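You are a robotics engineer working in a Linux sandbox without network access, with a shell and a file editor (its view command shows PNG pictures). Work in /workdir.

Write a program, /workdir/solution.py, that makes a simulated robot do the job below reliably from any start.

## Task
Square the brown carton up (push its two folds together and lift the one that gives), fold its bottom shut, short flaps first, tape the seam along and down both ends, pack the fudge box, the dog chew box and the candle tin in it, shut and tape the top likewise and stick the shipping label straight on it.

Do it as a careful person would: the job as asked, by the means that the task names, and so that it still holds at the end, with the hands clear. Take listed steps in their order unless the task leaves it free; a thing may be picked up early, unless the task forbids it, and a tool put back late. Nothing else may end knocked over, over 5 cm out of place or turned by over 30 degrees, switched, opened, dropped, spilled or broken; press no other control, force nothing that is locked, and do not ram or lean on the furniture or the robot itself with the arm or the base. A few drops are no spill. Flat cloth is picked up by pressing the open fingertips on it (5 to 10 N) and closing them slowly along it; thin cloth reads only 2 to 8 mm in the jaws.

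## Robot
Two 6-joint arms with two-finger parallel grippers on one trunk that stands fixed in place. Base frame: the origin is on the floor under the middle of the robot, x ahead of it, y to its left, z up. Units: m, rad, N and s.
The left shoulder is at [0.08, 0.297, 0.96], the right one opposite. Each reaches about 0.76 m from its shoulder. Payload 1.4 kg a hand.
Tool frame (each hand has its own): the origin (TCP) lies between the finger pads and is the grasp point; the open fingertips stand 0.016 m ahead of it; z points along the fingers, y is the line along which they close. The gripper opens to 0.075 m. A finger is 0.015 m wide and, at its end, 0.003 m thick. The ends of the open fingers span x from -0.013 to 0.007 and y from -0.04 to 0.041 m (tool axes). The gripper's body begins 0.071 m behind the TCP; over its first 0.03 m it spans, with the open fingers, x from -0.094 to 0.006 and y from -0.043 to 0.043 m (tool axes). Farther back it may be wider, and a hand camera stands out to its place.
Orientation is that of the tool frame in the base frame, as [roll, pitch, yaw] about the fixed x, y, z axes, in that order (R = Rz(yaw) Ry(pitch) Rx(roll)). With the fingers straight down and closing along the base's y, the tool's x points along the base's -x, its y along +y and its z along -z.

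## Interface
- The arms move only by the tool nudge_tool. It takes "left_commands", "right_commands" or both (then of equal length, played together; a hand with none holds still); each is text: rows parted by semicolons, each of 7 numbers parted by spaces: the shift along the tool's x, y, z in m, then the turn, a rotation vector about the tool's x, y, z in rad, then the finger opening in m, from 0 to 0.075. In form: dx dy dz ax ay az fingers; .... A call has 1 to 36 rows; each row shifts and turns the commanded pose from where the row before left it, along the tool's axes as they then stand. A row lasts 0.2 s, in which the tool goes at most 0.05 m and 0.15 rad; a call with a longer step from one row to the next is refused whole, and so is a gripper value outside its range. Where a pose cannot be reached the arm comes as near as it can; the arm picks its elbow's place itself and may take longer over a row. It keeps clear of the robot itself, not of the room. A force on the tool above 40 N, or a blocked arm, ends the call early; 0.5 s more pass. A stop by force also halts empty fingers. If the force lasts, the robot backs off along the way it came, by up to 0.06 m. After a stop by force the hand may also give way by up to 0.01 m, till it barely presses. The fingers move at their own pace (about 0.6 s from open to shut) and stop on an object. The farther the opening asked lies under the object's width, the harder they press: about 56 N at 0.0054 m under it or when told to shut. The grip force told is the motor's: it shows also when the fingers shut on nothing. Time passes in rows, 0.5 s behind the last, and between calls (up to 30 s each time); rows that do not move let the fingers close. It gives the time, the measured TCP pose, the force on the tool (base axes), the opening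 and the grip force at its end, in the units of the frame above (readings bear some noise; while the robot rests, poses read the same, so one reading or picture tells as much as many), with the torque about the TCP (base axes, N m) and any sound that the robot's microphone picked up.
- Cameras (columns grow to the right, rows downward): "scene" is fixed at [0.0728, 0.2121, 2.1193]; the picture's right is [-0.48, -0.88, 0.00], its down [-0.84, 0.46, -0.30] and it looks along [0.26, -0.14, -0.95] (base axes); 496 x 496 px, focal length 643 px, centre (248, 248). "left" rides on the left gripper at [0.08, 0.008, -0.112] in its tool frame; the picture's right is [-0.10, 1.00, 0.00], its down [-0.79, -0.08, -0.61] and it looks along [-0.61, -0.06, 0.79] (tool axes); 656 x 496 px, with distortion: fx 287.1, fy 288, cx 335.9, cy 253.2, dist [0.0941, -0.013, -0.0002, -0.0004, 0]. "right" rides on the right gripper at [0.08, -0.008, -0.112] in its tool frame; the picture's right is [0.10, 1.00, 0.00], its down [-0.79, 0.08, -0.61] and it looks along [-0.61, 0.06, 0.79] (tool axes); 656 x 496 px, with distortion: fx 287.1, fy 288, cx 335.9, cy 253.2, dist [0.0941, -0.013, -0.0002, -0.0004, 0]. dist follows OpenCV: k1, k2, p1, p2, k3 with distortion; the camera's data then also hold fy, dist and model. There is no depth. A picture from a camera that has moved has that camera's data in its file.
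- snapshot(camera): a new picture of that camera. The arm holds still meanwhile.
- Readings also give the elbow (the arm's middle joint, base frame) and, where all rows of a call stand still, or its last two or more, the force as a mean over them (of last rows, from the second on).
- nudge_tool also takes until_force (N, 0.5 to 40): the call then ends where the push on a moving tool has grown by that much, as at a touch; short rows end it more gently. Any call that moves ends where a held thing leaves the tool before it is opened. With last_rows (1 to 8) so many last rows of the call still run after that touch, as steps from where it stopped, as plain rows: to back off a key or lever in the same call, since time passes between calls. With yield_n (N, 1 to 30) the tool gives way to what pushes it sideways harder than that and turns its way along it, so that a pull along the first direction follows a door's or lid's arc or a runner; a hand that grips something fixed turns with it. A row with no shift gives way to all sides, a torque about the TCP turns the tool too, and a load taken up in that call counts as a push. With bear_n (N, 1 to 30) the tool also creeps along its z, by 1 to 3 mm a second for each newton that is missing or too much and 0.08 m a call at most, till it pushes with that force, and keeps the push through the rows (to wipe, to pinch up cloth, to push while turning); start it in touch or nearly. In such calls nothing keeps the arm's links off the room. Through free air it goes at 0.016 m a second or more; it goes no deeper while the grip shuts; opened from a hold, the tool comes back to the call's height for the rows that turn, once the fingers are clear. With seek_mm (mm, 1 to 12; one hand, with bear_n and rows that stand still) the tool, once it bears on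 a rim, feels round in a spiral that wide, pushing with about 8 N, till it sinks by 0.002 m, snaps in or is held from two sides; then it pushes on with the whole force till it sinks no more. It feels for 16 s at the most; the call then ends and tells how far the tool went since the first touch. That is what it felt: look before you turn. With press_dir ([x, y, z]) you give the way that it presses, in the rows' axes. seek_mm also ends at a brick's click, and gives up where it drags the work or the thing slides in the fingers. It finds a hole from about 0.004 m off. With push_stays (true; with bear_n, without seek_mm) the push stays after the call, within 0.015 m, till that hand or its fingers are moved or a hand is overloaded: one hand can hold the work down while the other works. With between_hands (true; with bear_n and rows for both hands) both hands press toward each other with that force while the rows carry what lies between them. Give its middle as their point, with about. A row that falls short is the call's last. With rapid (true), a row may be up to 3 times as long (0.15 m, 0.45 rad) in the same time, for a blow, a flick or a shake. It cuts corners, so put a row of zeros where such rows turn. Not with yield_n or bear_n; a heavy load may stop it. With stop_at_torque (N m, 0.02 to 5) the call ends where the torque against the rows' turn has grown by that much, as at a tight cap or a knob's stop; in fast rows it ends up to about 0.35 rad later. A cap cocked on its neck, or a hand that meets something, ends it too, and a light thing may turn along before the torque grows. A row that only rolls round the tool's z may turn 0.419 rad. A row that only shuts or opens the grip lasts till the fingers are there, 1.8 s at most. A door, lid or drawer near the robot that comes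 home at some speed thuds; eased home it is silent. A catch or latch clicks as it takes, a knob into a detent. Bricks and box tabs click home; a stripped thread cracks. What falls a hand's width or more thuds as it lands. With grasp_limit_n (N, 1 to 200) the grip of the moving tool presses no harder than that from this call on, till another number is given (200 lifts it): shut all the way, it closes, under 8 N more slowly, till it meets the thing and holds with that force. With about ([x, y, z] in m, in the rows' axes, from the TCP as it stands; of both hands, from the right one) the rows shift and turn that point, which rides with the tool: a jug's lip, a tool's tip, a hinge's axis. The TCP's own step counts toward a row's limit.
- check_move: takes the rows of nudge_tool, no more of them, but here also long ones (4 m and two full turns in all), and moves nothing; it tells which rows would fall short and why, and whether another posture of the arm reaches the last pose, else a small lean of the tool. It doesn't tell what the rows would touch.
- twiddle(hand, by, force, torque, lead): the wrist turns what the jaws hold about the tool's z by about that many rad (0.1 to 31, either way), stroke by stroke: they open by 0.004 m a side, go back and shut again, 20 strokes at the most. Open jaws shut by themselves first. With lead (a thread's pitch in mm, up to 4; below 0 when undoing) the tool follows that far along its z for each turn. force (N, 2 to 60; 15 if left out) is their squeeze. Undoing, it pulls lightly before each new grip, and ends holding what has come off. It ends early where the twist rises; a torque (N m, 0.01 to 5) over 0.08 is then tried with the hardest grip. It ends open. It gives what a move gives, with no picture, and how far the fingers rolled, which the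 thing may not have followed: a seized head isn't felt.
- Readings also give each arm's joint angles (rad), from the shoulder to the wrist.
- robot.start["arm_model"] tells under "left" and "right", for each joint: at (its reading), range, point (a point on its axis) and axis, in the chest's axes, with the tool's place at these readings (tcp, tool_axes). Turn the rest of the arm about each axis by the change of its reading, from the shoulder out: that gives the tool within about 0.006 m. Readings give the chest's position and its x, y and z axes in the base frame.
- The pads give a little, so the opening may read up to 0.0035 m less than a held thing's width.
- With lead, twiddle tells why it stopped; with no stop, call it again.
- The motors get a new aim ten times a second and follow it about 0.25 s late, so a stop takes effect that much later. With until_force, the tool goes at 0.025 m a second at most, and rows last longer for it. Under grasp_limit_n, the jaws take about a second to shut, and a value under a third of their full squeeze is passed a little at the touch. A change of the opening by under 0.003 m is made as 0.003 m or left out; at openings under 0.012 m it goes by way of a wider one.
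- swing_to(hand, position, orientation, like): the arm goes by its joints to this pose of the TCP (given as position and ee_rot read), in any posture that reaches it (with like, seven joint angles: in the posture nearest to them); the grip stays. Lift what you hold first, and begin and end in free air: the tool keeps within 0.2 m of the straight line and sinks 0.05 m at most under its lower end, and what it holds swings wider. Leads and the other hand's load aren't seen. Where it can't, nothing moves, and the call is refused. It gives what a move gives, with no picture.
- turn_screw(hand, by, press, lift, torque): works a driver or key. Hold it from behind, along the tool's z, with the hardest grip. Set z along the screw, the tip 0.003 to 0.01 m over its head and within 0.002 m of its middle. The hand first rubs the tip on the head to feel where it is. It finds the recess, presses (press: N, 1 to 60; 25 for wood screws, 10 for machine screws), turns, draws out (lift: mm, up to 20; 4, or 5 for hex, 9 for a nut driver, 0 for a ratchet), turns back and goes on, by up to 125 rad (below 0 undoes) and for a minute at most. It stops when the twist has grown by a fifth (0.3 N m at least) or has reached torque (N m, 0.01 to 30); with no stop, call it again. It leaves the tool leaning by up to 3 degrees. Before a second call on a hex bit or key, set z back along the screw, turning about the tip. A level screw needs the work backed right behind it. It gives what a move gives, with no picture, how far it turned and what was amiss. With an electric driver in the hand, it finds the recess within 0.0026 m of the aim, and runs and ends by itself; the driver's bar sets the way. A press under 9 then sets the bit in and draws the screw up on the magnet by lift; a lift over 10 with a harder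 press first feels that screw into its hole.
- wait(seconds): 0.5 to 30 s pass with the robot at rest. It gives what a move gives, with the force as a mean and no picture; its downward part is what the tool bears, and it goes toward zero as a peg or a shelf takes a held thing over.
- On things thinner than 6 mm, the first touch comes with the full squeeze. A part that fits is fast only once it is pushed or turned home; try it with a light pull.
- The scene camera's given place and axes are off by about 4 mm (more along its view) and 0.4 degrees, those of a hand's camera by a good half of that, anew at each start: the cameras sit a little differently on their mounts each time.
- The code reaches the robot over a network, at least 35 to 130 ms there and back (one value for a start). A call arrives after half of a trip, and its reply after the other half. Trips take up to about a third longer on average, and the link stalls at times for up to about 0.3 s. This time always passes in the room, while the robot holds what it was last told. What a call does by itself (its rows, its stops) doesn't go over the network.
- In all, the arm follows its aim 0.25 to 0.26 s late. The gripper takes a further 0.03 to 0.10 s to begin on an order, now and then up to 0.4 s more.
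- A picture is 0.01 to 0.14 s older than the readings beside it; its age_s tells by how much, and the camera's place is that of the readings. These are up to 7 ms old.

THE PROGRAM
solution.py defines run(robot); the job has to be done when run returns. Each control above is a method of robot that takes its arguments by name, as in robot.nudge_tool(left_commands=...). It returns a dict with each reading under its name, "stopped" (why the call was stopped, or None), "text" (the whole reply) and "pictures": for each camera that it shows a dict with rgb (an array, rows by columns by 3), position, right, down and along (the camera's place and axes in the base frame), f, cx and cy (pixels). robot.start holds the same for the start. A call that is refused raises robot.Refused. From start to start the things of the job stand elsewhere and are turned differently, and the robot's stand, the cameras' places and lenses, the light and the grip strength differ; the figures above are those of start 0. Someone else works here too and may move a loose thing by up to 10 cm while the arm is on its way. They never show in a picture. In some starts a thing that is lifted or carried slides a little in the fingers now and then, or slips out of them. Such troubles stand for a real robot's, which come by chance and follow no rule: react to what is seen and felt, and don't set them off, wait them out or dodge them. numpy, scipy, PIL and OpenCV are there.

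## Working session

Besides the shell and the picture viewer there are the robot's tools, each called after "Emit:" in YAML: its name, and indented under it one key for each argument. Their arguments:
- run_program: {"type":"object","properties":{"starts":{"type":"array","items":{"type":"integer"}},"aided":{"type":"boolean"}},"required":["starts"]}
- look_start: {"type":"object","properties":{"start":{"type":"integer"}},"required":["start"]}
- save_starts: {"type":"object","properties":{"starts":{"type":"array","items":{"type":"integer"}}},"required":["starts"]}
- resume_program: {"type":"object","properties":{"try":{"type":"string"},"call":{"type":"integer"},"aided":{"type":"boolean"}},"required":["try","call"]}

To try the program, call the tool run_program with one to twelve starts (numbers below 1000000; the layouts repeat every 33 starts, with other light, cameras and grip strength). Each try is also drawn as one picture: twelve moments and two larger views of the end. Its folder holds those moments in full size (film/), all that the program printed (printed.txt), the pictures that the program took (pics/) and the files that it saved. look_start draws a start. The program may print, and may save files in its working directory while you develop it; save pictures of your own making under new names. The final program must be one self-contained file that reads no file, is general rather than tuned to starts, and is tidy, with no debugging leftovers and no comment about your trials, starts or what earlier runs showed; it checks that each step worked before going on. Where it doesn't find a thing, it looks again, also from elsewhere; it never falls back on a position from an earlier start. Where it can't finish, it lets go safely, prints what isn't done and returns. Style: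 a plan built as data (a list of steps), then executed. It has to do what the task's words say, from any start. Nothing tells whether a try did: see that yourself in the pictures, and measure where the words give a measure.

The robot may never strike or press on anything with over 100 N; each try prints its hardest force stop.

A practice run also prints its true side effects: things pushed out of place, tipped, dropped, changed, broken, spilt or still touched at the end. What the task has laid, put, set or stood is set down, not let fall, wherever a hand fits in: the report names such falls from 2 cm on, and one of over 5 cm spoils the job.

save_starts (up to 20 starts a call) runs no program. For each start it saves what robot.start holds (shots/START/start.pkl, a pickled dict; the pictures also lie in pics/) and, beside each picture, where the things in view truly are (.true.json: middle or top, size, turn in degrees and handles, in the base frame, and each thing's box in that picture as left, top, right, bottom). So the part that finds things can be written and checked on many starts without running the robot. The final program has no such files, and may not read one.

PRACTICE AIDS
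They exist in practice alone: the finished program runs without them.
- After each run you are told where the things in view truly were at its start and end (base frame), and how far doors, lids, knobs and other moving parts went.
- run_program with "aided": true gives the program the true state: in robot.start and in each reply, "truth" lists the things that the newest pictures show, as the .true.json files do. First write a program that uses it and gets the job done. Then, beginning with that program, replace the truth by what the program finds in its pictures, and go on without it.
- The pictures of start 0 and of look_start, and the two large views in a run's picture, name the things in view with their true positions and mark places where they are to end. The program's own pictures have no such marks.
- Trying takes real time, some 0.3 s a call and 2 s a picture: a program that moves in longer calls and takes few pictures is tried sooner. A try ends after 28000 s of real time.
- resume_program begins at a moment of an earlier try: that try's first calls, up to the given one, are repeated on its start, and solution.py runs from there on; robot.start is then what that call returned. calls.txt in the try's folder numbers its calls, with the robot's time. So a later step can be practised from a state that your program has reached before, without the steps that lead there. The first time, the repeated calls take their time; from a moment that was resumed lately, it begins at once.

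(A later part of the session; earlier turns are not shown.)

```bash
cd /workdir; cat src/c_see.py
```

```text
from b_rig import *


# ---------------------------------------------------------------- pictures

TINTS = {"tan": (0.19, 0.29, 0.12, 2.6), "pink": (0.42, -0.12, 0.16, 2.0), "yellow": (0.15, 0.85, 0.15, 1.7),
         "teal": (-0.40, 0.02, 0.14, 2.0), "red": (0.85, 0.07, 0.2, 2.0)}
FINGER = np.array([[0.002, 0, 0.017], [-0.004, 0.002, 0.017], [0.002, 0.016, -0.058],
                   [-0.06, 0, -0.06], [-0.06, 0.016, -0.07]])
PALM = box((-0.094, 0.006), (-0.043, 0.043), (-0.101, -0.071))
CAMERA = box((0.0, 0.096), (-0.016, 0.016), (-0.128, -0.1))


def hand_pieces(T, width):
    """The fingers, the gripper's body and its camera as convex pieces."""
    fingers = [(FINGER + Y * width / 2) * [1, side, 1] for side in (1, -1)]
    return [carried(T, piece) for piece in fingers + [PALM, CAMERA]]


def link_pieces(arm, q):
    """The arm from the shoulder to the gripper as convex pieces."""
    T, points, _ = arm.chain(q)
    ends = [*points[1:], carried(T, [-0.044, 0, -0.11])]
    ball = np.vstack([0.034 * box(*[(-1, 1)] * 3), 0.055 * np.eye(3), -0.055 * np.eye(3)])
    return [np.vstack([a + ball, b + ball]) for a, b in zip(ends, ends[1:])]


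class View:
    """A picture freed of lens distortion, kept as lightness and two colour ratios."""

    def __init__(self, picture, grey=None):
        R = np.column_stack([picture["right"], picture["down"], picture["along"]])
        self.place = pose(picture["position"], Rotation.from_matrix(R).as_matrix())
        self.K = np.array([[picture["f"], 0, picture["cx"] - 0.5],
                           [0, picture.get("fy", picture["f"]), picture["cy"] - 0.5], [0, 0, 1]])
        dist = np.array(picture.get("dist", np.zeros(5)))
        rgb = cv2.undistort(cv2.GaussianBlur(picture["rgb"].astype(np.float32), (0, 0), 0.6), self.K, dist)
        self.free = (cv2.undistort(np.ones(rgb.shape[:2], np.float32), self.K, dist) > 0.99).astype(np.uint8)
        self.glare = rgb[..., 0] > 243
        r, g, b = np.log(rgb + 10).transpose(2, 0, 1)
        self.light, tint = (r + g + b) / 3, np.dstack([r - g, g - b])
        if grey is None:
            grey, bright = np.array([0, 0.06]), tint[(self.light > 4.5) & (self.light < 5.45)]
            for radius in (0.15, 0.08, 0.05):
                grey = np.median(bright[np.linalg.norm(bright - grey, axis=1) < radius], axis=0)
        self.grey, self.tint, self.maps = grey, tint - grey.astype(np.float32), {}

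    def project(self, points):
        Q = (points - self.place[:3, 3]) @ self.place[:3, :3] @ self.K.T
        return np.clip(Q[..., :2] / np.maximum(Q[..., 2:], 0.01), -4000, 4000)

    def cover(self, pieces):
        """The pixels that these convex pieces cover."""
        mask = np.zeros_like(self.free)
        for piece in pieces:
            cv2.fillConvexPoly(mask, cv2.convexHull((self.project(piece) * 8).astype(np.int32)), 1, shift=3)
        return mask

    def without(self, pieces, before=None):
        """The same view with these pieces left out, or those of them that are nearer than a point."""
        eye, view = self.place[:3, 3], copy.copy(self)
        depth = np.inf if before is None else np.linalg.norm(before - eye)
        pieces = [p for p in pieces
                  if ((p - eye) @ self.place[:3, 2]).min() > 0.015 and np.linalg.norm(p.mean(0) - eye) < depth]
        view.free = self.free & (1 - cv2.dilate(self.cover(pieces), np.ones((9, 9), np.uint8)))
        return view

    def like(self, colour):
        """From 1 where a pixel has this colour to -1 where it has not."""
        if colour not in self.maps:
            if colour == "grey":
                score = -self.like("tan")
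            elif colour == "brown":
                smooth = cv2.GaussianBlur(self.tint, (0, 0), 0.9)
                unlike_wood = np.maximum(smooth @ np.float32([59, -32]), 12 * smooth[..., 1] - 5)
                glaring = np.where(self.glare, 16 * smooth[..., 1] - 1.5, -1)
                score = np.maximum(np.minimum(self.like("tan"), unlike_wood), glaring)
            elif colour == "white":
                score = np.minimum((self.light - np.percentile(self.light, 99.8) + 0.2) * 6,
                                   (0.22 - np.linalg.norm(self.tint, axis=2)) * 10)
            else:
                a, b, leeway, most = TINTS[colour]
                size = np.hypot(a, b)
                share = self.tint @ np.float32([a, b]) / size ** 2
                off = np.abs(self.tint @ np.float32([-b, a])) / size
                score = np.minimum(np.minimum(2 * share - 1, 2 * (most - share)), 3 * (1 - off / leeway))
            self.maps[colour] = np.clip(score, -1, 1).astype(np.float32)
        return self.maps[colour]

    def read(self, image, pixels):
        return cv2.remap(image, pixels.astype(np.float32), None, cv2.INTER_LINEAR)

    def share(self, colour, points):
        """The share of these points, as far as they are in sight, that has the colour."""
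        pixels = self.project(points)[None]
        seen = self.read(self.free, pixels) > 0
        return (self.read(self.like(colour), pixels)[seen] > 0).sum() / max(seen.sum(), 1)


# ---------------------------------------------------------------- fitting shapes to pictures
# A shape maps its parameters (x, y, heading and more) to convex pieces, listed by their colour.

def scan(views, shape, height, band, centre, reach, headings):
    """The place and heading at which the shape's outline from above best fits the views."""
    cell = 0.004
    extent = max(np.abs(p[:, :2]).max() for pieces in shape([0, 0, 45]).values() for p in pieces) * 1.42 + band
    half, span = int(extent / cell), int(reach / cell)
    line = np.arange(-half - span, half + span + 1) * cell
    grid = np.dstack([*np.meshgrid(centre[0] + line, centre[1] + line), np.full((len(line),) * 2, BOARD + height)])
    pixels = [v.project(grid) for v in views]
    maps = {c: sum(v.read(v.like(c) * v.free, p) for v, p in zip(views, pixels)) for c in shape([0, 0, 0])}
    disc = cv2.getStructuringElement(cv2.MORPH_ELLIPSE, (2 * int(band / cell) + 1,) * 2)
    found = []
    for heading in headings:
        score = 0
        for colour, pieces in shape([0, 0, heading]).items():
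            mask = np.zeros((2 * half + 1,) * 2, np.float32)
            for piece in pieces:
                cv2.fillConvexPoly(mask, cv2.convexHull(np.round(piece[:, :2] / cell + half).astype(np.int32)), 1)
            inner, outer = mask - cv2.erode(mask, disc), cv2.dilate(mask, disc) - mask
            score = score + cv2.matchTemplate(maps[colour], inner / inner.sum() - outer / outer.sum(), cv2.TM_CCORR)
        _, best, _, (i, j) = cv2.minMaxLoc(score)
        found.append((best, centre[0] + (i - span) * cell, centre[1] + (j - span) * cell, heading))
    return np.array(max(found)[1:])


def climb(views, shape, x, steps):
    """Varies the parameters by these steps, and then finer ones, till the shape covers its colours best."""
    maps = [{c: v.like(c) * v.free for c in shape(x)} for v in views]

    def score(x):
        return sum(np.sum(m[c], where=v.cover(pieces).view(bool))
                   for c, pieces in shape(x).items() for v, m in zip(views, maps))
    best = score(x)
    for scale in (1, 0.5, 0.25, 0.125):
        for _ in range(12):
            start = x
            for d in np.diag(steps)[np.nonzero(steps)] * scale:
                best, x = max([(best, x), (score(x + d), x + d), (score(x - d), x - d)], key=lambda s: s[0])
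            if x is start:
                break
    return x


def edges(view, colour, pieces, reach):
    """Points along the pieces' silhouette with their normals, and how far out the colour really ends."""
    pixels, rows, first = view.project(np.vstack(pieces)), [], 0
    for piece in pieces:
        hull = first + cv2.convexHull(pixels[first:first + len(piece)].astype(np.float32), returnPoints=False).ravel()
        for a, b in zip(hull, np.roll(hull, -1)):
            count = int(np.linalg.norm(pixels[b] - pixels[a]) / 4) + 1
            rows += [(a, b, (k + 0.5) / count) for k in range(count)]
        first += len(piece)
    a, b, k = np.array(rows).T
    mix = np.zeros((len(rows), len(pixels)))
    mix[np.arange(len(rows)), a.astype(int)] += 1 - k
    mix[np.arange(len(rows)), b.astype(int)] += k
    along = pixels[b.astype(int)] - pixels[a.astype(int)]
    normal = along[:, ::-1] * [1, -1] / (np.linalg.norm(along, axis=1, keepdims=True) + 1e-9)
    offsets = np.arange(-reach - 2, reach + 2.1, 0.5)
    line = (mix @ pixels)[:, None] + normal[:, None] * offsets[:, None]
    beyond = view.read(view.cover(pieces), (mix @ pixels + 2.5 * normal)[None])[0] == 0
    free = view.read(view.free, line) > 0
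    profile = view.read(view.like(colour), line)
    windows = np.lib.stride_tricks.sliding_window_view(profile, 10, axis=1)
    contrast = windows[..., 0] - windows[..., 9]
    where = offsets[:-9] + 0.5 * ((windows.sum(-1) - 10 * windows[..., 9]) / np.maximum(contrast, 0.1) - 0.5)
    contrast = contrast * (free[:, :-9] & free[:, 9:] & (windows[..., 4] > 0) & (windows[..., 5] <= 0))
    pick = np.arange(len(rows)), np.argmax(np.minimum(contrast, 1) * np.exp(-(offsets[4:-5] / reach) ** 2), axis=1)
    keep = beyond & free[:, len(offsets) // 2]
    return mix[keep], normal[keep], where[pick][keep], (contrast[pick] > 0.8)[keep]


Fit = namedtuple("Fit", "x information support")


def refine(views, shape, x, spread, reaches=(10, 6, 4, 3, 3), mean=None):
    """Draws the shape's silhouette onto the colour edges; spread is how far each parameter may stray."""
    mean, spread = x if mean is None else mean, np.array(spread, float)
    for reach in reaches:
        shapes = [shape(x + d) for d in np.vstack([0 * spread, np.diag(spread) * 1e-3])]
        J, offsets, hits = [], [], []
        for view, colour in itertools.product(views, shapes[0]):
            mix, normal, offset, hit = edges(view, colour, shapes[0][colour], reach)
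            pixels = np.array([view.project(np.vstack(s[colour])) for s in shapes])
            J.append(((mix @ (pixels[1:] - pixels[0])) * normal).sum(-1).T * 1e3)
            offsets.append(offset * hit)
            hits.append(hit)
        J, offsets, hits = np.vstack(J), np.concatenate(offsets), np.concatenate(hits)
        step = np.zeros(len(x))
        for _ in range(5):
            weight = 0.3 * hits / (1 + ((offsets - J @ step) / (0.35 * reach)) ** 2) ** 2
            H = J.T @ (J * weight[:, None])
            step = np.linalg.solve(H + np.eye(len(x)), J.T @ (weight * offsets) - (x - mean) / spread)
        x = x + step * spread
    support = np.sum(hits & (np.abs(offsets - J @ step) < 1.5)) / max(len(hits), 20)
    return Fit(x, H / np.outer(spread, spread), support)


def doubt(fit):
    """How unsure the fit's place on the board is."""
    return np.sqrt(np.trace(np.linalg.inv(fit.information + 1e-3 * np.eye(len(fit.x)))[:2, :2]))


# ---------------------------------------------------------------- the things

def frame(x, height=0.0):
    return pose([x[0], x[1], BOARD + height], rot(UP, x[2]))


def rigid(**parts):
    """The shape of a thing that only shifts and turns on the board."""
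    return lambda x: {colour: [carried(frame(x), p) for p in pieces] for colour, pieces in parts.items()}


def sheet(y0, y1, half, z0, z1):
    return np.array([[-half, y0, z0], [half, y0, z0], [-half, y1, z1], [half, y1, z1]])


def flap_axes(outward, angle):
    """The directions along and out of a flap that is folded inward by this angle from upright."""
    return UP * cos(angle) - outward * sin(angle), outward * cos(angle) + UP * sin(angle)


# The carton's own y runs along its seams to the left. Its fourth parameter is the angle between its walls.
HALF_WIDTH, HALF_LENGTH, FLAP = 0.0875, 0.1225, 0.085
INVERTED, UPRIGHT = 0.187, 0.1045
PACKING_BOARD = rigid(grey=[box((-0.1853, 0.1853), (-0.46, 0.46), (-0.008, 0))])
FLAT = rigid(brown=[sheet(0.2023, 0.035, 0.1337, 0.007, 0.0125), sheet(0.035, -0.2033, 0.1372, 0.0125, 0.0125),
                    sheet(0.2023, -0.032, 0.1363, 0.002, 0.002), sheet(-0.038, -0.2033, 0.1325, 0.002, 0.008),
                    sheet(0.2055, -0.206, 0.05, 0.006, 0.011)])


def lying(x):
    """The squared carton on its side."""
    under = sheet(-HALF_LENGTH, HALF_LENGTH, 0.136, 0, 0)
    return rigid(brown=[np.vstack([under, under + 2 * HALF_WIDTH * np.array([0, -cos(x[3]), sin(x[3])])])])(x)


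class Standing(namedtuple("Standing", "hinge")):
    """The carton on end; x[4:] are the angles of the left, near, right and far flaps."""

    def __call__(self, x):
        across, along = HALF_WIDTH * np.array([sin(x[3]), -cos(x[3]), 0]), HALF_LENGTH * Y
        foot = np.array([along + across, along - across, -along - across, across - along])
        rim = foot + UP * self.hinge
        flaps = [np.array([p, q] * 2) + np.outer([0, 0, FLAP, FLAP], flap_axes(unit(np.cross(q - p, UP)), angle)[0])
                 for p, q, angle in zip(rim, np.roll(rim, -1, axis=0), x[4:])]
        return rigid(brown=[np.vstack([foot, rim + UP * 0.001])] + flaps)(x)


FUDGE, CHEWS, TIN, GUN, LABEL = "fudge box", "dog chew box", "candle tin", "tape gun", "shipping label"
Thing = namedtuple("Thing", "colour pieces level headings body")
FUDGE_BODY = [box((-0.055, 0.055), (-0.026, 0.026), (0, 0.036))]
CHEWS_BODY = [box((-0.05, 0.05), (-0.0275, 0.0275), (0, 0.04))]
HANDLE = box((-0.152, -0.024), (-0.0275, -0.0065), (0.014, 0.044))
LABEL_FACE = box((-0.057, 0.057), (-0.038, 0.038), [0.075])
THINGS = {
    FUDGE: Thing("pink", FUDGE_BODY, 0.022, range(0, 180, 10), FUDGE_BODY),
    CHEWS: Thing("yellow", CHEWS_BODY, 0.024, range(0, 180, 10), CHEWS_BODY),
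    TIN: Thing("teal", [drum(0, 0, 0.023, [0.04])], 0.04, [0], [drum(0, 0, 0.0275, (0, 0.04))]),
    GUN: Thing("red", [HANDLE, drum(0.037, 0.01, 0.036, [0.053])], 0.044, range(0, 360, 8),
               [HANDLE, drum(0.037, 0.01, 0.055, (0, 0.055)), box((0.06, 0.154), (-0.063, 0.0), (0, 0.058))]),
    LABEL: Thing("white", [LABEL_FACE], 0.075, range(-40, 41, 8),
                 [LABEL_FACE, box((-0.034, 0.085), (-0.06, 0.06), (0, 0.075))])}


def body(name, x):
    return [carried(frame(x), piece) for piece in THINGS[name].body]


# ---------------------------------------------------------------- calibration

ARM_SPREAD = np.r_[0.02, 0.015, 0.015, 0.05, 0.05, 0.05, [0.008] * 3, [0.009] * 3, 0.002, 0.002, 0.005, [0.004] * 3]
SCENE_SPREAD = np.array([0.004, 0.004, 0.012, 0.007, 0.007, 0.007])
Sighting = namedtuple("Sighting", "camera place joints fit")


def resect(view, carton, board, turn):
    """Fits the camera's displacement and the board's place to a view of the flat carton."""
    def shape(x, with_board=True):
        T = view.place @ inverse(twist(x[:6])) @ inverse(view.place)
        parts = {**FLAT(carton), **(PACKING_BOARD(x[6:]) if with_board else {})}
        return {colour: [carried(T, p) for p in pieces] for colour, pieces in parts.items()}
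    start, spread = np.r_[np.zeros(6), board], [0.02] * 3 + [0.1] * 3 + [0.004, 0.004, 0.5]
    x = climb([view], lambda x: shape(x, False), start, np.r_[0, 0, 0, [turn] * 3, 0, 0, 0])
    x = refine([view], lambda x: shape(x, False), x, spread, (16, 12, 8, 5), start).x
    return refine([view], shape, x, spread, (8, 5, 3, 3), start)


class Calibration:
    """The errors of the arms' readings and of the cameras' mounts, as found from sightings of the flat carton."""

    def __init__(self, model):
        self.model, self.arm = model, dict(model)
        self.mount = {camera: np.eye(4) for camera in (*HANDS, "scene")}

    def place(self, camera, given, joints):
        """Where a camera truly is."""
        if camera != "scene":
            given = self.arm[camera].fk(joints) @ inverse(self.model[camera].fk(joints)) @ given
        return given @ self.mount[camera]

    def solve(self, sightings, carton, board):
        """Gives the true places of the carton and the board, and how badly each sighting fits."""
        spread = np.r_[ARM_SPREAD, ARM_SPREAD, SCENE_SPREAD, 0.03, 0.03, 3, 0.01, 0.01, 1]
        floor = np.diag(np.r_[[0.0005] * 3, [0.001] * 3, 0.0005, 0.0005, 0.05] ** 2)
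        roots = []
        for s in sightings:
            values, vectors = np.linalg.eigh(s.fit.information @ np.linalg.inv(np.eye(9) + floor @ s.fit.information))
            roots.append(np.sqrt(np.maximum(values, 0))[:, None] * vectors.T)

        def errors(z):
            p = z * spread
            for hand, a in zip(HANDS, (p[:18], p[18:36])):
                self.arm[hand], self.mount[hand] = self.model[hand].corrected(a[:6], a[6:12]), twist(a[12:])
            self.mount["scene"] = twist(p[36:42])
            back = frame(carton) @ inverse(frame(carton + p[42:45]))
            seen = [untwist(inverse(s.place) @ back @ self.place(s.camera, s.place, s.joints)) for s in sightings]
            return np.array([root @ (np.r_[d, board + p[45:]] - s.fit.x) for root, d, s in zip(roots, seen, sightings)])
        z = least_squares(lambda z: np.r_[errors(z).ravel(), z], np.zeros(len(spread)),
                          loss="soft_l1", f_scale=2.5, max_nfev=25).x
        misfit, p = np.linalg.norm(errors(z), axis=1), z * spread
        B = frame(carton + p[42:45]) @ inverse(frame(carton)) @ frame(board + p[45:])
        return carton + p[42:45], np.r_[B[:2, 3], heading_of(B[:3, 0])], misfit
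```

```bash
cd /workdir; cat src/d_bench.py
```

```text
from c_see import *

# ---------------------------------------------------------------- what the robot knows of the bench

Shot = namedtuple("Shot", "camera view joints widths")
PARKED = {h: pose([0.28, SIDE[h] * 0.44, 1.08], axes(dipped(X, 65), x=-X)) for h in HANDS}
VANTAGES = [(-0.08, 0.35, 0.3), (-0.16, 0.26, 0.34), (0.0, 0.3, 0.26)]
SURVEY = [(-0.14, 0.3, 1.1, -0.05, -90), (0.05, 0.1, 1.05, 0.1, -90), (-0.14, 0.05, 1.05, 0.1, -45),
          (-0.05, 0.15, 1.05, -0.05, -45), (-0.14, 0.2, 1.15, -0.05, 0), (-0.14, 0.15, 1.1, 0, 135)]
WELL_SEEN = 0.45
Held = namedtuple("Held", "hand name grasp origin")


class Bench:
    """Keeps track of the carton and the other things, and takes the hands safely past them."""

    def __init__(self, robot):
        self.rig = Rig(robot)
        self.calibration, self.grey = Calibration(self.rig.model), {}
        self.board, self.places, self.last_seen = None, {}, {}
        self.shape, self.carton = FLAT, None
        self.held = self.gun_home = None
        self.way_back = []

    def carton_body(self):
        return [] if self.carton is None else self.shape(self.carton)["brown"]

    def bodies(self, *left_out):
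        return [p for name, x in self.places.items() if name not in left_out for p in body(name, x)]

    def load(self, hand, T):
        """The pieces of what this hand holds, with the hand at T."""
        if not self.held or self.held.hand != hand:
            return []
        return [carried(T @ inverse(self.held.grasp), piece) for piece in THINGS[self.held.name].body]

    def travel(self, jaws=None, **targets):
        """Takes the hands up, over whatever is in their way, and down to these poses."""
        paths = {}
        for hand, T in targets.items():
            now = self.rig.aimed(hand)
            ends = [np.vstack(hand_pieces(P, OPEN) + self.load(hand, P)) for P in (now, T)]
            way = np.vstack(ends) * [1, 1, 0]
            below = [p[:, 2].max() for p in self.carton_body() + self.bodies() if apart(way, p * [1, 1, 0]) < 0.03]
            floor = max(below, default=BOARD) + 0.03
            raised = [shifted(P, UP * max(0, floor - end[:, 2].min())) for P, end in zip((now, T), ends)]
            paths[hand] = raised + [T]
        self.rig.move(jaws=jaws, rest=1, **paths)

    def park(self, *hands):
        self.travel({h: OPEN for h in hands}, **{h: PARKED[h] for h in hands})

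    def check_grip(self, hand, least, most, what):
        if not least < self.rig.width(hand) < most:
            raise Trouble("%s is not between the %s fingers" % (what, hand))

    def shoot(self, camera):
        view = View(self.rig.robot.snapshot(camera=camera)["pictures"][camera], self.grey.get(camera))
        self.grey[camera] = view.grey
        return Shot(camera, view, {h: self.rig.joints(h) for h in HANDS}, {h: self.rig.width(h) for h in HANDS})

    def develop(self, shot):
        """The shot's view from the camera's true place, with the robot's own parts left out."""
        view, pieces = copy.copy(shot.view), []
        view.place = self.calibration.place(shot.camera, view.place, shot.joints.get(shot.camera))
        for hand, q in shot.joints.items():
            arm = self.calibration.arm[hand]
            parts = hand_pieces(arm.fk(q), shot.widths[hand])
            pieces += parts[:3] if hand == shot.camera else parts + link_pieces(arm, q)
        view = view.without(pieces)
        if shot.camera in HANDS:
            view.free[335:] = 0
        return view

    def look(self, *cameras):
        return [self.develop(self.shoot(camera)) for camera in cameras]

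    def watch(self, hands, target, vantage, turn=0.0):
        """Points the hands' cameras at the target, each from its own side."""
        poses = {}
        for hand in hands:
            eye = target + rot(UP, turn) @ np.multiply(vantage, [1, SIDE[hand], 1])
            choices = [aim(np.clip(eye, [0.24, -0.55, 0], [ahead, 0.55, 2]), target) for ahead in (0.54, 0.48, 0.43, 0.38)]
            poses[hand] = next((T for T in choices if self.rig.ease(hand, T) > 0), choices[-1])
        self.travel({h: OPEN for h in hands}, **poses)

    def survey(self):
        """Calibrates the arms and cameras on the flat carton, and finds all things."""
        self.park(*HANDS)
        self.rig.anchor(*HANDS)
        shots = [self.shoot("scene")]
        board, carton = self.first_sight(shots[0])
        for hand in HANDS:
            side = SIDE[hand]
            for ahead, aside, height, offset, roll in SURVEY:
                eye = np.array([0.205 + carton[0] / 2 + ahead, carton[1] / 2 + side * aside, height])
                target = np.array([carton[0], carton[1] + side * offset, BOARD])
                self.rig.move(rest=1, **{hand: aim(eye, target, rot(target - eye, side * roll) @ -X)})
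                shots.append(self.shoot(hand))
            self.park(hand)
        shots.append(self.shoot("scene"))
        self.calibration = Calibration(self.rig.model)
        sightings = [Sighting(s.camera, s.view.place, s.joints.get(s.camera),
                              resect(self.develop(s), carton, board, 0.05 if s.camera in HANDS else 0)) for s in shots]
        self.carton, self.board, misfit = self.calibration.solve(sightings, carton, board)
        good = [s.camera for s, m in zip(sightings, misfit) if m < 15 and s.fit.support > 0.35]
        if min(map(good.count, HANDS)) < 5 or misfit[[0, -1]].max() > 20:
            raise Trouble("the views of the flat carton disagree")
        self.rig.arm = dict(self.calibration.arm)
        views = [self.develop(shot) for shot in shots]
        self.places = {}
        for name in THINGS:
            self.spot(name, views)
        for name in THINGS:
            self.place(name)

    def first_sight(self, shot):
        """Finds the board and the flat carton on it, in the scene's picture or else with a hand's camera."""
        for hand in (None, *HANDS):
            if hand:
                self.watch([hand], np.array([0.47, -0.07, BOARD]), (-0.17, 0.2, 0.45))
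                shot = self.shoot(hand)
                self.park(hand)
            views = [self.develop(shot)]
            board = scan(views, PACKING_BOARD, 0, 0.016, (0.48, -0.05), 0.25, np.arange(-9, 10, 1.5))
            board = refine(views, PACKING_BOARD, board, [0.02, 0.02, 3])
            carton = refine(views, FLAT, scan(views, FLAT, 0.01, 0.016, board.x, 0.2, range(-60, 120, 3)), [0.02, 0.02, 4])
            if min(board.support, carton.support) > WELL_SEEN:
                return board.x, carton.x
        raise Trouble("the flat carton is not to be seen")

    def spot(self, name, views):
        """Searches these views for a thing on the board, and tells whether it is there."""
        thing = THINGS[name]
        shape = rigid(**{thing.colour: thing.pieces})
        turning = len(thing.headings) > 1
        for centre, reach in ((self.last_seen.get(name), 0.13), (self.board, 0.5)):
            if centre is None:
                continue
            x = scan(views, shape, thing.level, 0.009, centre, reach, thing.headings)
            near = [v.without(self.carton_body() + self.bodies(name), frame(x)[:3, 3]) for v in views]
            fit = refine(near, shape, climb(near, shape, x, [0.004, 0.004, 4 * turning]), [0.01, 0.01, 8 * turning + 1e-3])
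            if fit.support > WELL_SEEN and doubt(fit) < 0.0035:
                self.places[name] = self.last_seen[name] = fit.x
                return True
        return False

    def find(self, name, hand=None):
        """Looks for a thing: with the given hand from where it is, then from other places."""
        if hand and self.spot(name, self.look(hand)):
            return
        spread = [self.board + [ahead, aside, 0] for ahead in (-0.1, 0.08) for aside in (0.3, 0, -0.3)]
        for x in [self.last_seen.get(name, self.board)] + spread:
            looking = "left" if x[1] > self.board[1] else "right"
            self.park(*[h for h in HANDS if h != looking and self.rig.opening[h] == OPEN])
            self.watch([looking], frame(x)[:3, 3], (-0.1, 0.03, 0.33))
            if self.spot(name, self.look(looking)) or self.spot(name, self.look("scene")):
                if looking != hand:
                    self.park(looking)
                return
        raise Trouble("the %s is not to be seen" % name)

    def place(self, name):
        """Where a thing lies on the board."""
        if name not in self.places:
            self.find(name)
        return self.places[name]

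    def fit_carton(self, views, steps):
        views = [v.without(self.bodies()) for v in views]
        steps = np.array(steps, float)[:len(self.carton)]
        spread = np.array([0.02, 0.02, 5, 6, 10, 10, 10, 10])[:len(steps)]
        x = climb(views, self.shape, self.carton, steps * (np.arange(len(steps)) < 3))
        fit = refine(views, self.shape, climb(views, self.shape, x, steps / 2), spread)
        if fit.support > 0.33 and doubt(fit) < 0.003:
            self.carton = fit.x
            return True
        return False

    def find_carton(self, hands=HANDS, here=False, steps=(0.02, 0.02, 8, 10, 0, 0, 0, 0)):
        """Measures the carton anew, starting from what is expected; gives the views."""
        height = np.vstack(self.carton_body())[:, 2].max() - BOARD
        for vantage in [None] * here + VANTAGES:
            if vantage:
                self.watch(hands, frame(self.carton, 0.01)[:3, 3], vantage + UP * 0.35 * height, self.carton[2] / 2)
            views = self.look(*HANDS, "scene")
            if self.fit_carton(views, steps):
                return views
        raise Trouble("the carton is not as expected")

    def find_carton_anew(self):
        """Measures the carton and its flaps after a mishap."""
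        self.find_carton(steps=(0.03, 0.03, 12, 10, 12, 12, 12, 12))
```

```bash
cd /workdir; cat src/e_carton.py
```

```text
from d_bench import *

# ---------------------------------------------------------------- handling the carton

TAPING_HEADING = 55


def in_step(*moments):
    """Turns a sequence of {hand: pose} into a path for each hand."""
    return {hand: [moment[hand] for moment in moments] for hand in moments[0]}


def raised(moment, height):
    return {hand: shifted(T, UP * height) for hand, T in moment.items()}


def work_spot(board, purpose):
    """Where on this board both arms reach the carton well: x, y, heading."""
    if purpose == "squaring":
        return np.array([min(0.483, board[0] + 0.075), min(-0.11, board[1] - 0.02), 0])
    x, y, heading, overhang = {"folding": (0.43, -0.06, 0, 0.09), "taping": (0.43, -0.11, TAPING_HEADING, 0.09),
                               "turning": (0.44, -0.09, 10, 0.1), "packing": (0.41, -0.06, 6, 0.13)}[purpose]
    return np.array([np.clip(x, board[0] - overhang, board[0] + 0.015), y, heading])


def under_wall(flat):
    """The place of the flat carton's lower long wall."""
    return flat + 0.085 * level(flat[2] + 90)


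def stop_finger(y, z, lean):
    """The left fingertips as a stop for the left fold."""
    return tip([-0.005, y, z], [0.35, -sin(lean), -cos(lean)], x=-X)


def fold_finger(span, angle):
    """The right fingertips at the right fold, this far from the left fold and this steeply above it."""
    lean = 15 - 0.4 * angle
    return tip([0, 0.12 - span * cos(angle), span * sin(angle) - 0.002], [0.15, sin(lean), -cos(lean)], x=-X)


def corner_finger(walls):
    """The right fingertips at the upper right corner of the lying carton."""
    return tip([0, -0.125 - 0.17 * cos(walls), 0.17 * sin(walls) - 0.008], [0.2, 0, -1], x=-X)


def drag(bench, target):
    """Slides the flat carton to a place under the fingertips of both hands."""
    rig, start = bench.rig, bench.carton
    middle = (start[2] + target[2]) / 2

    def hands(share, force, height=0.0):
        x = start + share * (target - start)
        spots = {h: frame(x, 0.011 + height)[:3, 3] + SIDE[h] * 0.1 * level(90 + x[2] - middle) for h in HANDS}
        return {h: rig.pushing(h, tip(spots[h], dipped(level(-SIDE[h] * 50), 58), x=-UP), -UP * force) for h in HANDS}
    bench.travel({h: 0 for h in HANDS}, **hands(0, 0, 0.05))
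    rig.move(step=0.012, rest=1, **in_step(hands(0, 0), hands(0, 7)))
    rig.move(step=0.012, turn=4, rest=2, **in_step(*[hands(share, 7) for share in np.linspace(0, 1, 7)]))
    rig.move(step=0.02, **in_step(hands(1, 0), hands(1, 0, 0.08)))
    bench.carton = target


def square_up(bench):
    """Pushes the two folds together, lifts the right one and bends the walls over till they stay."""
    rig = bench.rig
    if bench.shape is lying:
        return
    for _ in range(4):
        C, seen = frame(under_wall(bench.carton)), bench.carton
        down = {"left": C @ stop_finger(0.13, -0.002, 38), "right": C @ fold_finger(0.43, 0)}
        bench.travel({h: 0 for h in HANDS}, **raised(down, 0.09))
        bench.find_carton(here=True)
        if np.linalg.norm((bench.carton - seen) * [1, 1, 0.003]) < 0.01:
            break
    C, spot = frame(under_wall(bench.carton)), work_spot(bench.board, "squaring") + UP * bench.carton[2]
    down = {"left": C @ stop_finger(0.13, -0.002, 38), "right": C @ fold_finger(0.43, 0)}
    rig.move(step=0.02, jaws={h: 0 for h in HANDS}, **in_step(raised(down, 0.04), down))
    rig.move(step=0.008, left=C @ stop_finger(0.105, -0.002, 38), right=C @ fold_finger(0.39, 0))
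    rig.move(step=0.015, right=[C @ fold_finger(0.39, angle) for angle in (4, 15, 25, 30)])
    for span in np.arange(0.36, 0.21, -0.02):
        rig.move(step=0.025, right=C @ fold_finger(span, min(35, 56 - 75 * span)))
        if span < 0.29 and rig.lag("right") < 0.05:
            break
    else:
        raise Trouble("the folds do not give")
    rig.move(step=0.01, left=C @ stop_finger(0.117, 0.012, 38))
    rig.move(step=0.01, left=frame(spot) @ stop_finger(0.117, 0.012, 38), right=frame(spot) @ fold_finger(0.28, 35))
    bench.shape, bench.carton = lying, np.r_[spot, 88]
    overbend(bench, 10)


def overbend(bench, seconds):
    """Holds the walls bent past square for a while, lets them spring back and measures them."""
    rig, C = bench.rig, frame(bench.carton)
    rig.move(step=0.01, turn=3.5, left=C @ stop_finger(0.117, 0.009, 55), right=C @ corner_finger(95))
    rig.move(step=0.01, right=[C @ corner_finger(walls) for walls in (110, 120, 128)])
    rig.wait(seconds)
    back = [corner_finger(walls) for walls in (115, 100, 85, 75)] + [shifted(corner_finger(70), [0, -0.05, 0.03])]
    rig.move(step=0.015, right=[C @ T for T in back])
    rig.move(left=C @ stop_finger(0.167, 0.09, 55))
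    bench.find_carton()


def true_up(bench):
    """Bends the walls over again as long as they rest short of square."""
    for _ in range(3):
        if bench.carton[3] > 84:
            return
        C, walls = frame(bench.carton), bench.carton[3]
        bench.travel({h: 0 for h in HANDS}, left=C @ stop_finger(0.16, 0.07, 55),
                     right=C @ shifted(corner_finger(walls), [0, -0.04, 0]))
        bench.rig.move(step=0.015, left=C @ stop_finger(0.125, 0.009, 55))
        bench.carton[3] = 88
        overbend(bench, min(0.7 * (89 - walls), 14))
    raise Trouble("the walls spring back too far")


def stand_up(bench):
    """Takes the lying carton by its upper flap and stands it on its far end."""
    if bench.shape is not lying:
        return
    rig, C, walls = bench.rig, frame(bench.carton), bench.carton[3]
    flap = np.array([-0.108, -0.17 * cos(walls), 0.17 * sin(walls)])
    spot = work_spot(bench.board, "folding")

    def hand(point, pitch):
        return pose(point, rot(Y, pitch) @ axes(level(20), y=-UP))

    def hanging(tilt, height=0.0):
        return frame(spot) @ hand([-0.077, -0.02, height] + rot(Y, tilt) @ [-0.243, 0, 0.17], 76)
    bench.travel({"right": 0.06}, left=PARKED["left"], right=C @ hand(flap + [-0.075, -0.08, 0.06], 45))
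    rig.move(step=0.025, rest=1, right=[C @ hand(flap + [-0.06, -0.02, 0.022], 35), C @ hand(flap + UP * 0.005, 25)])
    rig.move(step=0.006, rest=1, jaws={"right": 0.025}, right=C @ hand(flap + [0.002, 0.003, 0.022], 25))
    rig.move(step=0.018, rest=1, jaws={"right": 0}, right=C @ hand(flap + [0.02, 0.02, 0.09], 25))
    bench.check_grip("right", 0.001, 0.007, "the flap")
    bench.way_back = [{"right": C @ hand(flap + [0.01, 0.01, 0.04], 25)}]
    rig.move(step=0.02, turn=5, rest=2, right=[C @ hand(flap + [0.02, 0.04, 0.14], 45), hanging(65, 0.025)])
    bench.shape, bench.carton, bench.way_back = Standing(INVERTED), np.r_[spot, 88, 0, 0, 0, 0], [{"right": hanging(90)}]
    rig.move(step=0.015, rest=2, right=[hanging(tilt) for tilt in range(65, 91, 5)])
    bench.way_back = []
    rig.grip(right=0.04)
    rig.move(right=[shifted(hanging(90), d) for d in ([-0.01, -0.02, 0.06], [-0.07, -0.2, 0.08])])
    bench.find_carton()


def fold_short_flaps(bench):
    """Folds both short flaps in at once, each with one finger's pad, so that their pushes cancel."""
    rig, C = bench.rig, frame(bench.carton, bench.shape.hinge - 0.0035)

    def hands(angle, lead, away=0.0):
        poses = {}
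        for hand in HANDS:
            outward = Y * SIDE[hand]
            along, out = flap_axes(outward, angle)
            pad = outward * (0.122 + away) + 0.066 * along - lead * out - 0.015 * X
            poses[hand] = C @ tip(pad + 0.0225 * dipped(-outward, 52 - 90), dipped(-outward, 52), x=-X)
        return poses
    bench.travel({h: 0.045 for h in HANDS}, **raised(hands(0, -0.035), 0.05))
    rig.move(rest=1, **hands(0, -0.018))
    for angles in ((0, 10, 20, 30, 45), (60, 75, 90, 105)):
        rig.move(step=0.012, rest=1, **in_step(*[hands(angle, min(0.022, angle / 1000)) for angle in angles]))
    jammed = max(map(rig.lag, HANDS)) > 0.05
    rig.move(step=0.02, **in_step(hands(100, 0), hands(80, 0), raised(hands(40, 0, 0.05), 0.04)))
    if not jammed:
        bench.carton[[4, 6]] = 60
    bench.find_carton(steps=(0.01, 0.01, 4, 6, 0, 0, 0, 0))
    if jammed or abs(bench.carton[3] - 90) > 8:
        raise Trouble("the short flaps jam")


def fold_long_flaps(bench):
    """Holds the short flaps down, and creases the long ones over them by their side edges."""
    rig, C = bench.rig, frame(bench.carton, bench.shape.hinge)

    def pinch(hand, angle, lean, height, inset):
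        side = SIDE[hand]
        along, _ = flap_axes(-side * X, angle)
        point = -side * 0.087 * X + side * (0.12 - inset) * Y + height * along
        return C @ tip(point, -side * Y * cos(lean) - along * sin(lean), x=-side * along)

    def easiest(hand, leans):
        return max(leans, key=lambda lean: rig.ease(hand, *[pinch(hand, a, lean, 0.06, 0.033) for a in (10, 45, 82)]))
    near_lean, far_lean = easiest("left", (-15, -5, 5, 15)), easiest("right", (20, 28, 36, 45))

    def low(angle, height, force=0.0, inset=0.058):
        return rig.pushing("left", pinch("left", angle, 18, height, inset), -UP * force)

    def near(angle, inset=0.033, rise=0.0):
        return shifted(pinch("left", angle, near_lean, 0.056, inset), UP * rise)

    def far(angle, inset=0.033, rise=0.0):
        return shifted(pinch("right", angle, far_lean, 0.06, inset), UP * rise)

    def holder(y, z, x=0.028):
        return C @ tip([x, -y, z], dipped(Y, 48), x=-Y)
    now = np.clip(bench.carton[5], -15, 20)
    bench.travel({"left": 0.04, "right": 0}, left=shifted(low(now, 0.05, inset=-0.04), UP * 0.06), right=holder(0.09, 0.15))
    rig.move(rest=1, left=[low(now, 0.05, inset=-0.04), low(now, 0.05, inset=0.05)],
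             right=[holder(0.07, 0.08), holder(0.065, 0.045)])
    rig.move(step=0.012, rest=1, jaws={"left": 0.015}, left=low(max(now, 0), 0.002, 2.5), right=holder(0.06, -0.012))
    if max(rig.fingertips(hand)[2] for hand in HANDS) > C[2, 3] + 0.016:
        raise Trouble("the short flaps do not go down")
    rig.grip(left=0)
    bench.way_back = [{"left": low(0, 0.002)},
                      {"right": [holder(0.07, 0.09), holder(-0.05, 0.07), holder(-0.055, -0.022)], "jaws": {"right": 0}},
                      {"left": low(0, 0.05), "jaws": {"left": 0.015}}]
    bench.check_grip("left", 0.001, 0.007, "the near flap")
    rig.move(turn=4.6, rest=1, left=[low(angle, 0.002, 3.5) for angle in (15, 30, 46)])
    if rig.lag("left") > 0.035:
        raise Trouble("the near flap jams")
    rig.move(rest=1, jaws={"right": 0.045},
             right=[holder(0.08, 0.05), holder(0.17, 0.09, 0.07), far(3, -0.04, 0.02), far(3)])
    rig.grip(right=0)
    bench.check_grip("right", 0.001, 0.007, "the far flap")
    rig.move(turn=5.2, right=[far(angle, rise=-0.008) for angle in (12, 22, 34, 48, 64, 84)],
             left=[low(angle, 0.002, 3) for angle in (46, 45, 39, 32, 28, 26)])
    bench.way_back = []
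    rig.move(turn=5.7, jaws={"left": 0.02}, left=low(22, 0.005), right=far(62))
    rig.move(step=0.02, rest=1, jaws={"left": 0.04}, left=[low(20, 0.03, inset=0.035), near(18)], right=[far(54), far(50)])
    rig.grip(left=0)
    bench.check_grip("left", 0.001, 0.007, "the near flap")
    rig.move(turn=5.2, rest=1, left=[near(angle, rise=-0.006) for angle in (28, 46, 64, 84)])
    rig.move(turn=5.7, jaws={h: 0.012 for h in HANDS}, left=near(50), right=far(48))
    rig.move(jaws={h: 0.02 for h in HANDS}, left=[near(46, -0.03), near(30, -0.06, 0.08)],
             right=[far(46, -0.03), far(30, -0.06, 0.08)])
    bench.carton[4:] = 86, 38, 86, 38
    bench.find_carton(steps=(0.01, 0.01, 4, 0, 0, 0, 0, 0))


def press_long_flaps(bench):
    """Presses both long flaps flat, so that they stay low enough for one hand to hold them."""
    rig, C = bench.rig, frame(bench.carton, bench.shape.hinge)

    def hands(angle, force=0.0, away=0.0):
        poses = {}
        for hand in HANDS:
            side = SIDE[hand]
            along, out = flap_axes(-side * X, angle)
            T = C @ tip(side * np.array([-0.087, 0.045, 0]) + 0.062 * along + (0.003 + away) * out,
                        dipped(-side * Y, 50), x=side * Y)
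            poses[hand] = rig.pushing(hand, T, -C[:3, :3] @ out * force)
        return poses
    bench.travel({h: 0 for h in HANDS}, **raised(hands(35, away=0.025), 0.06))
    rig.move(**hands(35, away=0.02))
    rig.move(step=0.012, rest=2, **in_step(hands(40), hands(55, 2), hands(70, 5), hands(85, 9), hands(98, 12)))
    flat = max(rig.fingertips(hand)[2] for hand in HANDS) < C[2, 3] + 0.012
    rig.move(step=0.02, **in_step(hands(90), hands(70), hands(50, away=0.005), raised(hands(45, away=0.015), 0.04)))
    bench.carton[[5, 7]] = 50
    bench.find_carton(steps=(0.01, 0.01, 4, 0, 0, 0, 0, 0))
    if not flat:
        raise Trouble("the long flaps do not go flat")


def slide(bench, purpose):
    """Takes two opposite corners between the open fingers and slides the carton to its work spot."""
    rig, target = bench.rig, work_spot(bench.board, purpose)
    height, squeeze = (0.125, 2.5) if bench.shape.hinge == INVERTED else (0.072, 6)
    for _ in range(3):
        start = bench.carton[:3].copy()
        if np.linalg.norm((start - target) * [1, 1, 0.003]) < 0.025:
            return

        def hands(share, clearance, force):
            x, poses = start + share * (target - start), {}
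            C = frame(x, height)
            for hand in HANDS:
                corner = SIDE[hand] * np.array([HALF_WIDTH, HALF_LENGTH, 0])
                facing = level(max(-125, -102 - x[2]) if hand == "left" else min(55, 92 - x[2]))
                point = corner + unit(corner) * clearance - SIDE[hand] * 0.03 * np.abs(np.cross(UP, facing))
                T = C @ tip(point - 0.005 * facing, dipped(facing, 46), x=-UP)
                poses[hand] = rig.pushing(hand, T, -C[:3, :3] @ unit(corner) * force)
            return poses
        bench.travel({h: 0.06 for h in HANDS}, **raised(hands(0, 0.07, 0), 0.13))
        rig.move(**hands(0, 0.045, 0))
        rig.move(step=0.015, rest=1, **in_step(hands(0, 0, 0), hands(0, 0, squeeze)))
        rig.move(step=0.015, turn=4.6, rest=2, **in_step(*[hands(share, 0, squeeze) for share in (0.25, 0.5, 0.75, 1)]))
        bench.carton[:3] = target
        rig.move(step=0.02, **in_step(hands(1, 0, 0), hands(1, 0.04, 0), raised(hands(1, 0.05, 0), 0.13)))
        bench.find_carton()
    raise Trouble("the carton does not go to its place")


def turn_over(bench):
    """Lifts the carton between both hands, rolls it over with the left wrist and sets it down."""
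    if bench.shape.hinge == UPRIGHT:
        return
    rig, spot = bench.rig, work_spot(bench.board, "packing")
    start, aloft, end = np.r_[bench.carton[:3], 0.119], np.array([0.44, -0.08, 13, 0.252]), np.r_[spot, 0.07]
    up = np.array([0, 0, 0, 1])

    def hands(x, roll, pitch, force=10.0, clearance=0.0):
        C = frame(x, x[3])
        R = rot(X, pitch) @ rot(Y, roll) @ axes(-Y, x=-UP)
        upper = 0.024 * (pitch > 0) * UP
        spots = {"left": Y * (0.124 + clearance) + upper, "right": -Y * (0.126 + clearance)}
        poses = {"left": C @ tip(spots["left"] - rot(X, pitch) @ upper, R[:, 2], x=R[:, 0]),
                 "right": tip(carried(C, spots["right"]), dipped(level(88), 30 + 8 * (pitch >= 30)), x=-X)}
        return {h: rig.braced(h, T, (carried(C, spots[h]), force * (SIDE[h] * C[:3, 1] - 0.055 * UP)))
                for h, T in poses.items()}
    bench.travel({"left": 0.045, "right": 0}, **hands(start + 0.13 * up, -90, 30, 0, 0.06))
    rig.move(**hands(start, -90, 15, 0, 0.03))
    rig.move(step=0.012, rest=1, **in_step(hands(start, -90, 15, 0), hands(start, -90, 15)))
    bench.way_back = [hands(start, -90, 15)]
    rig.move(step=0.01, rest=1, **hands(start + 0.03 * up, -90, 12))
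    rig.move(step=0.015, turn=4.6, rest=1, **in_step(hands((start + aloft) / 2 + 0.02 * up, -90, 5), hands(aloft, -90, 0)))
    rig.move(turn=6.9, rest=1, **in_step(*[hands(aloft, roll, 0) for roll in range(-60, 91, 30)]))
    bench.shape, bench.carton, bench.way_back = Standing(UPRIGHT), np.r_[spot, 90, 0, 0, 0, 0], [hands(end, 90, 30)]
    rig.move(step=0.02, turn=4.6, rest=1, **in_step(hands(aloft - [0, 0, 3, 0.06], 90, 15), hands(end + 0.03 * up, 90, 30)))
    rig.move(step=0.008, rest=1, **hands(end - 0.008 * up, 90, 30))
    bench.way_back = []
    rig.move(step=0.02, **in_step(hands(end, 90, 30, 0), hands(end + 0.01 * up, 90, 30, 0, 0.03),
                                  hands(end + 0.2 * up, 90, 30, 0, 0.07)))
    bench.find_carton()
```

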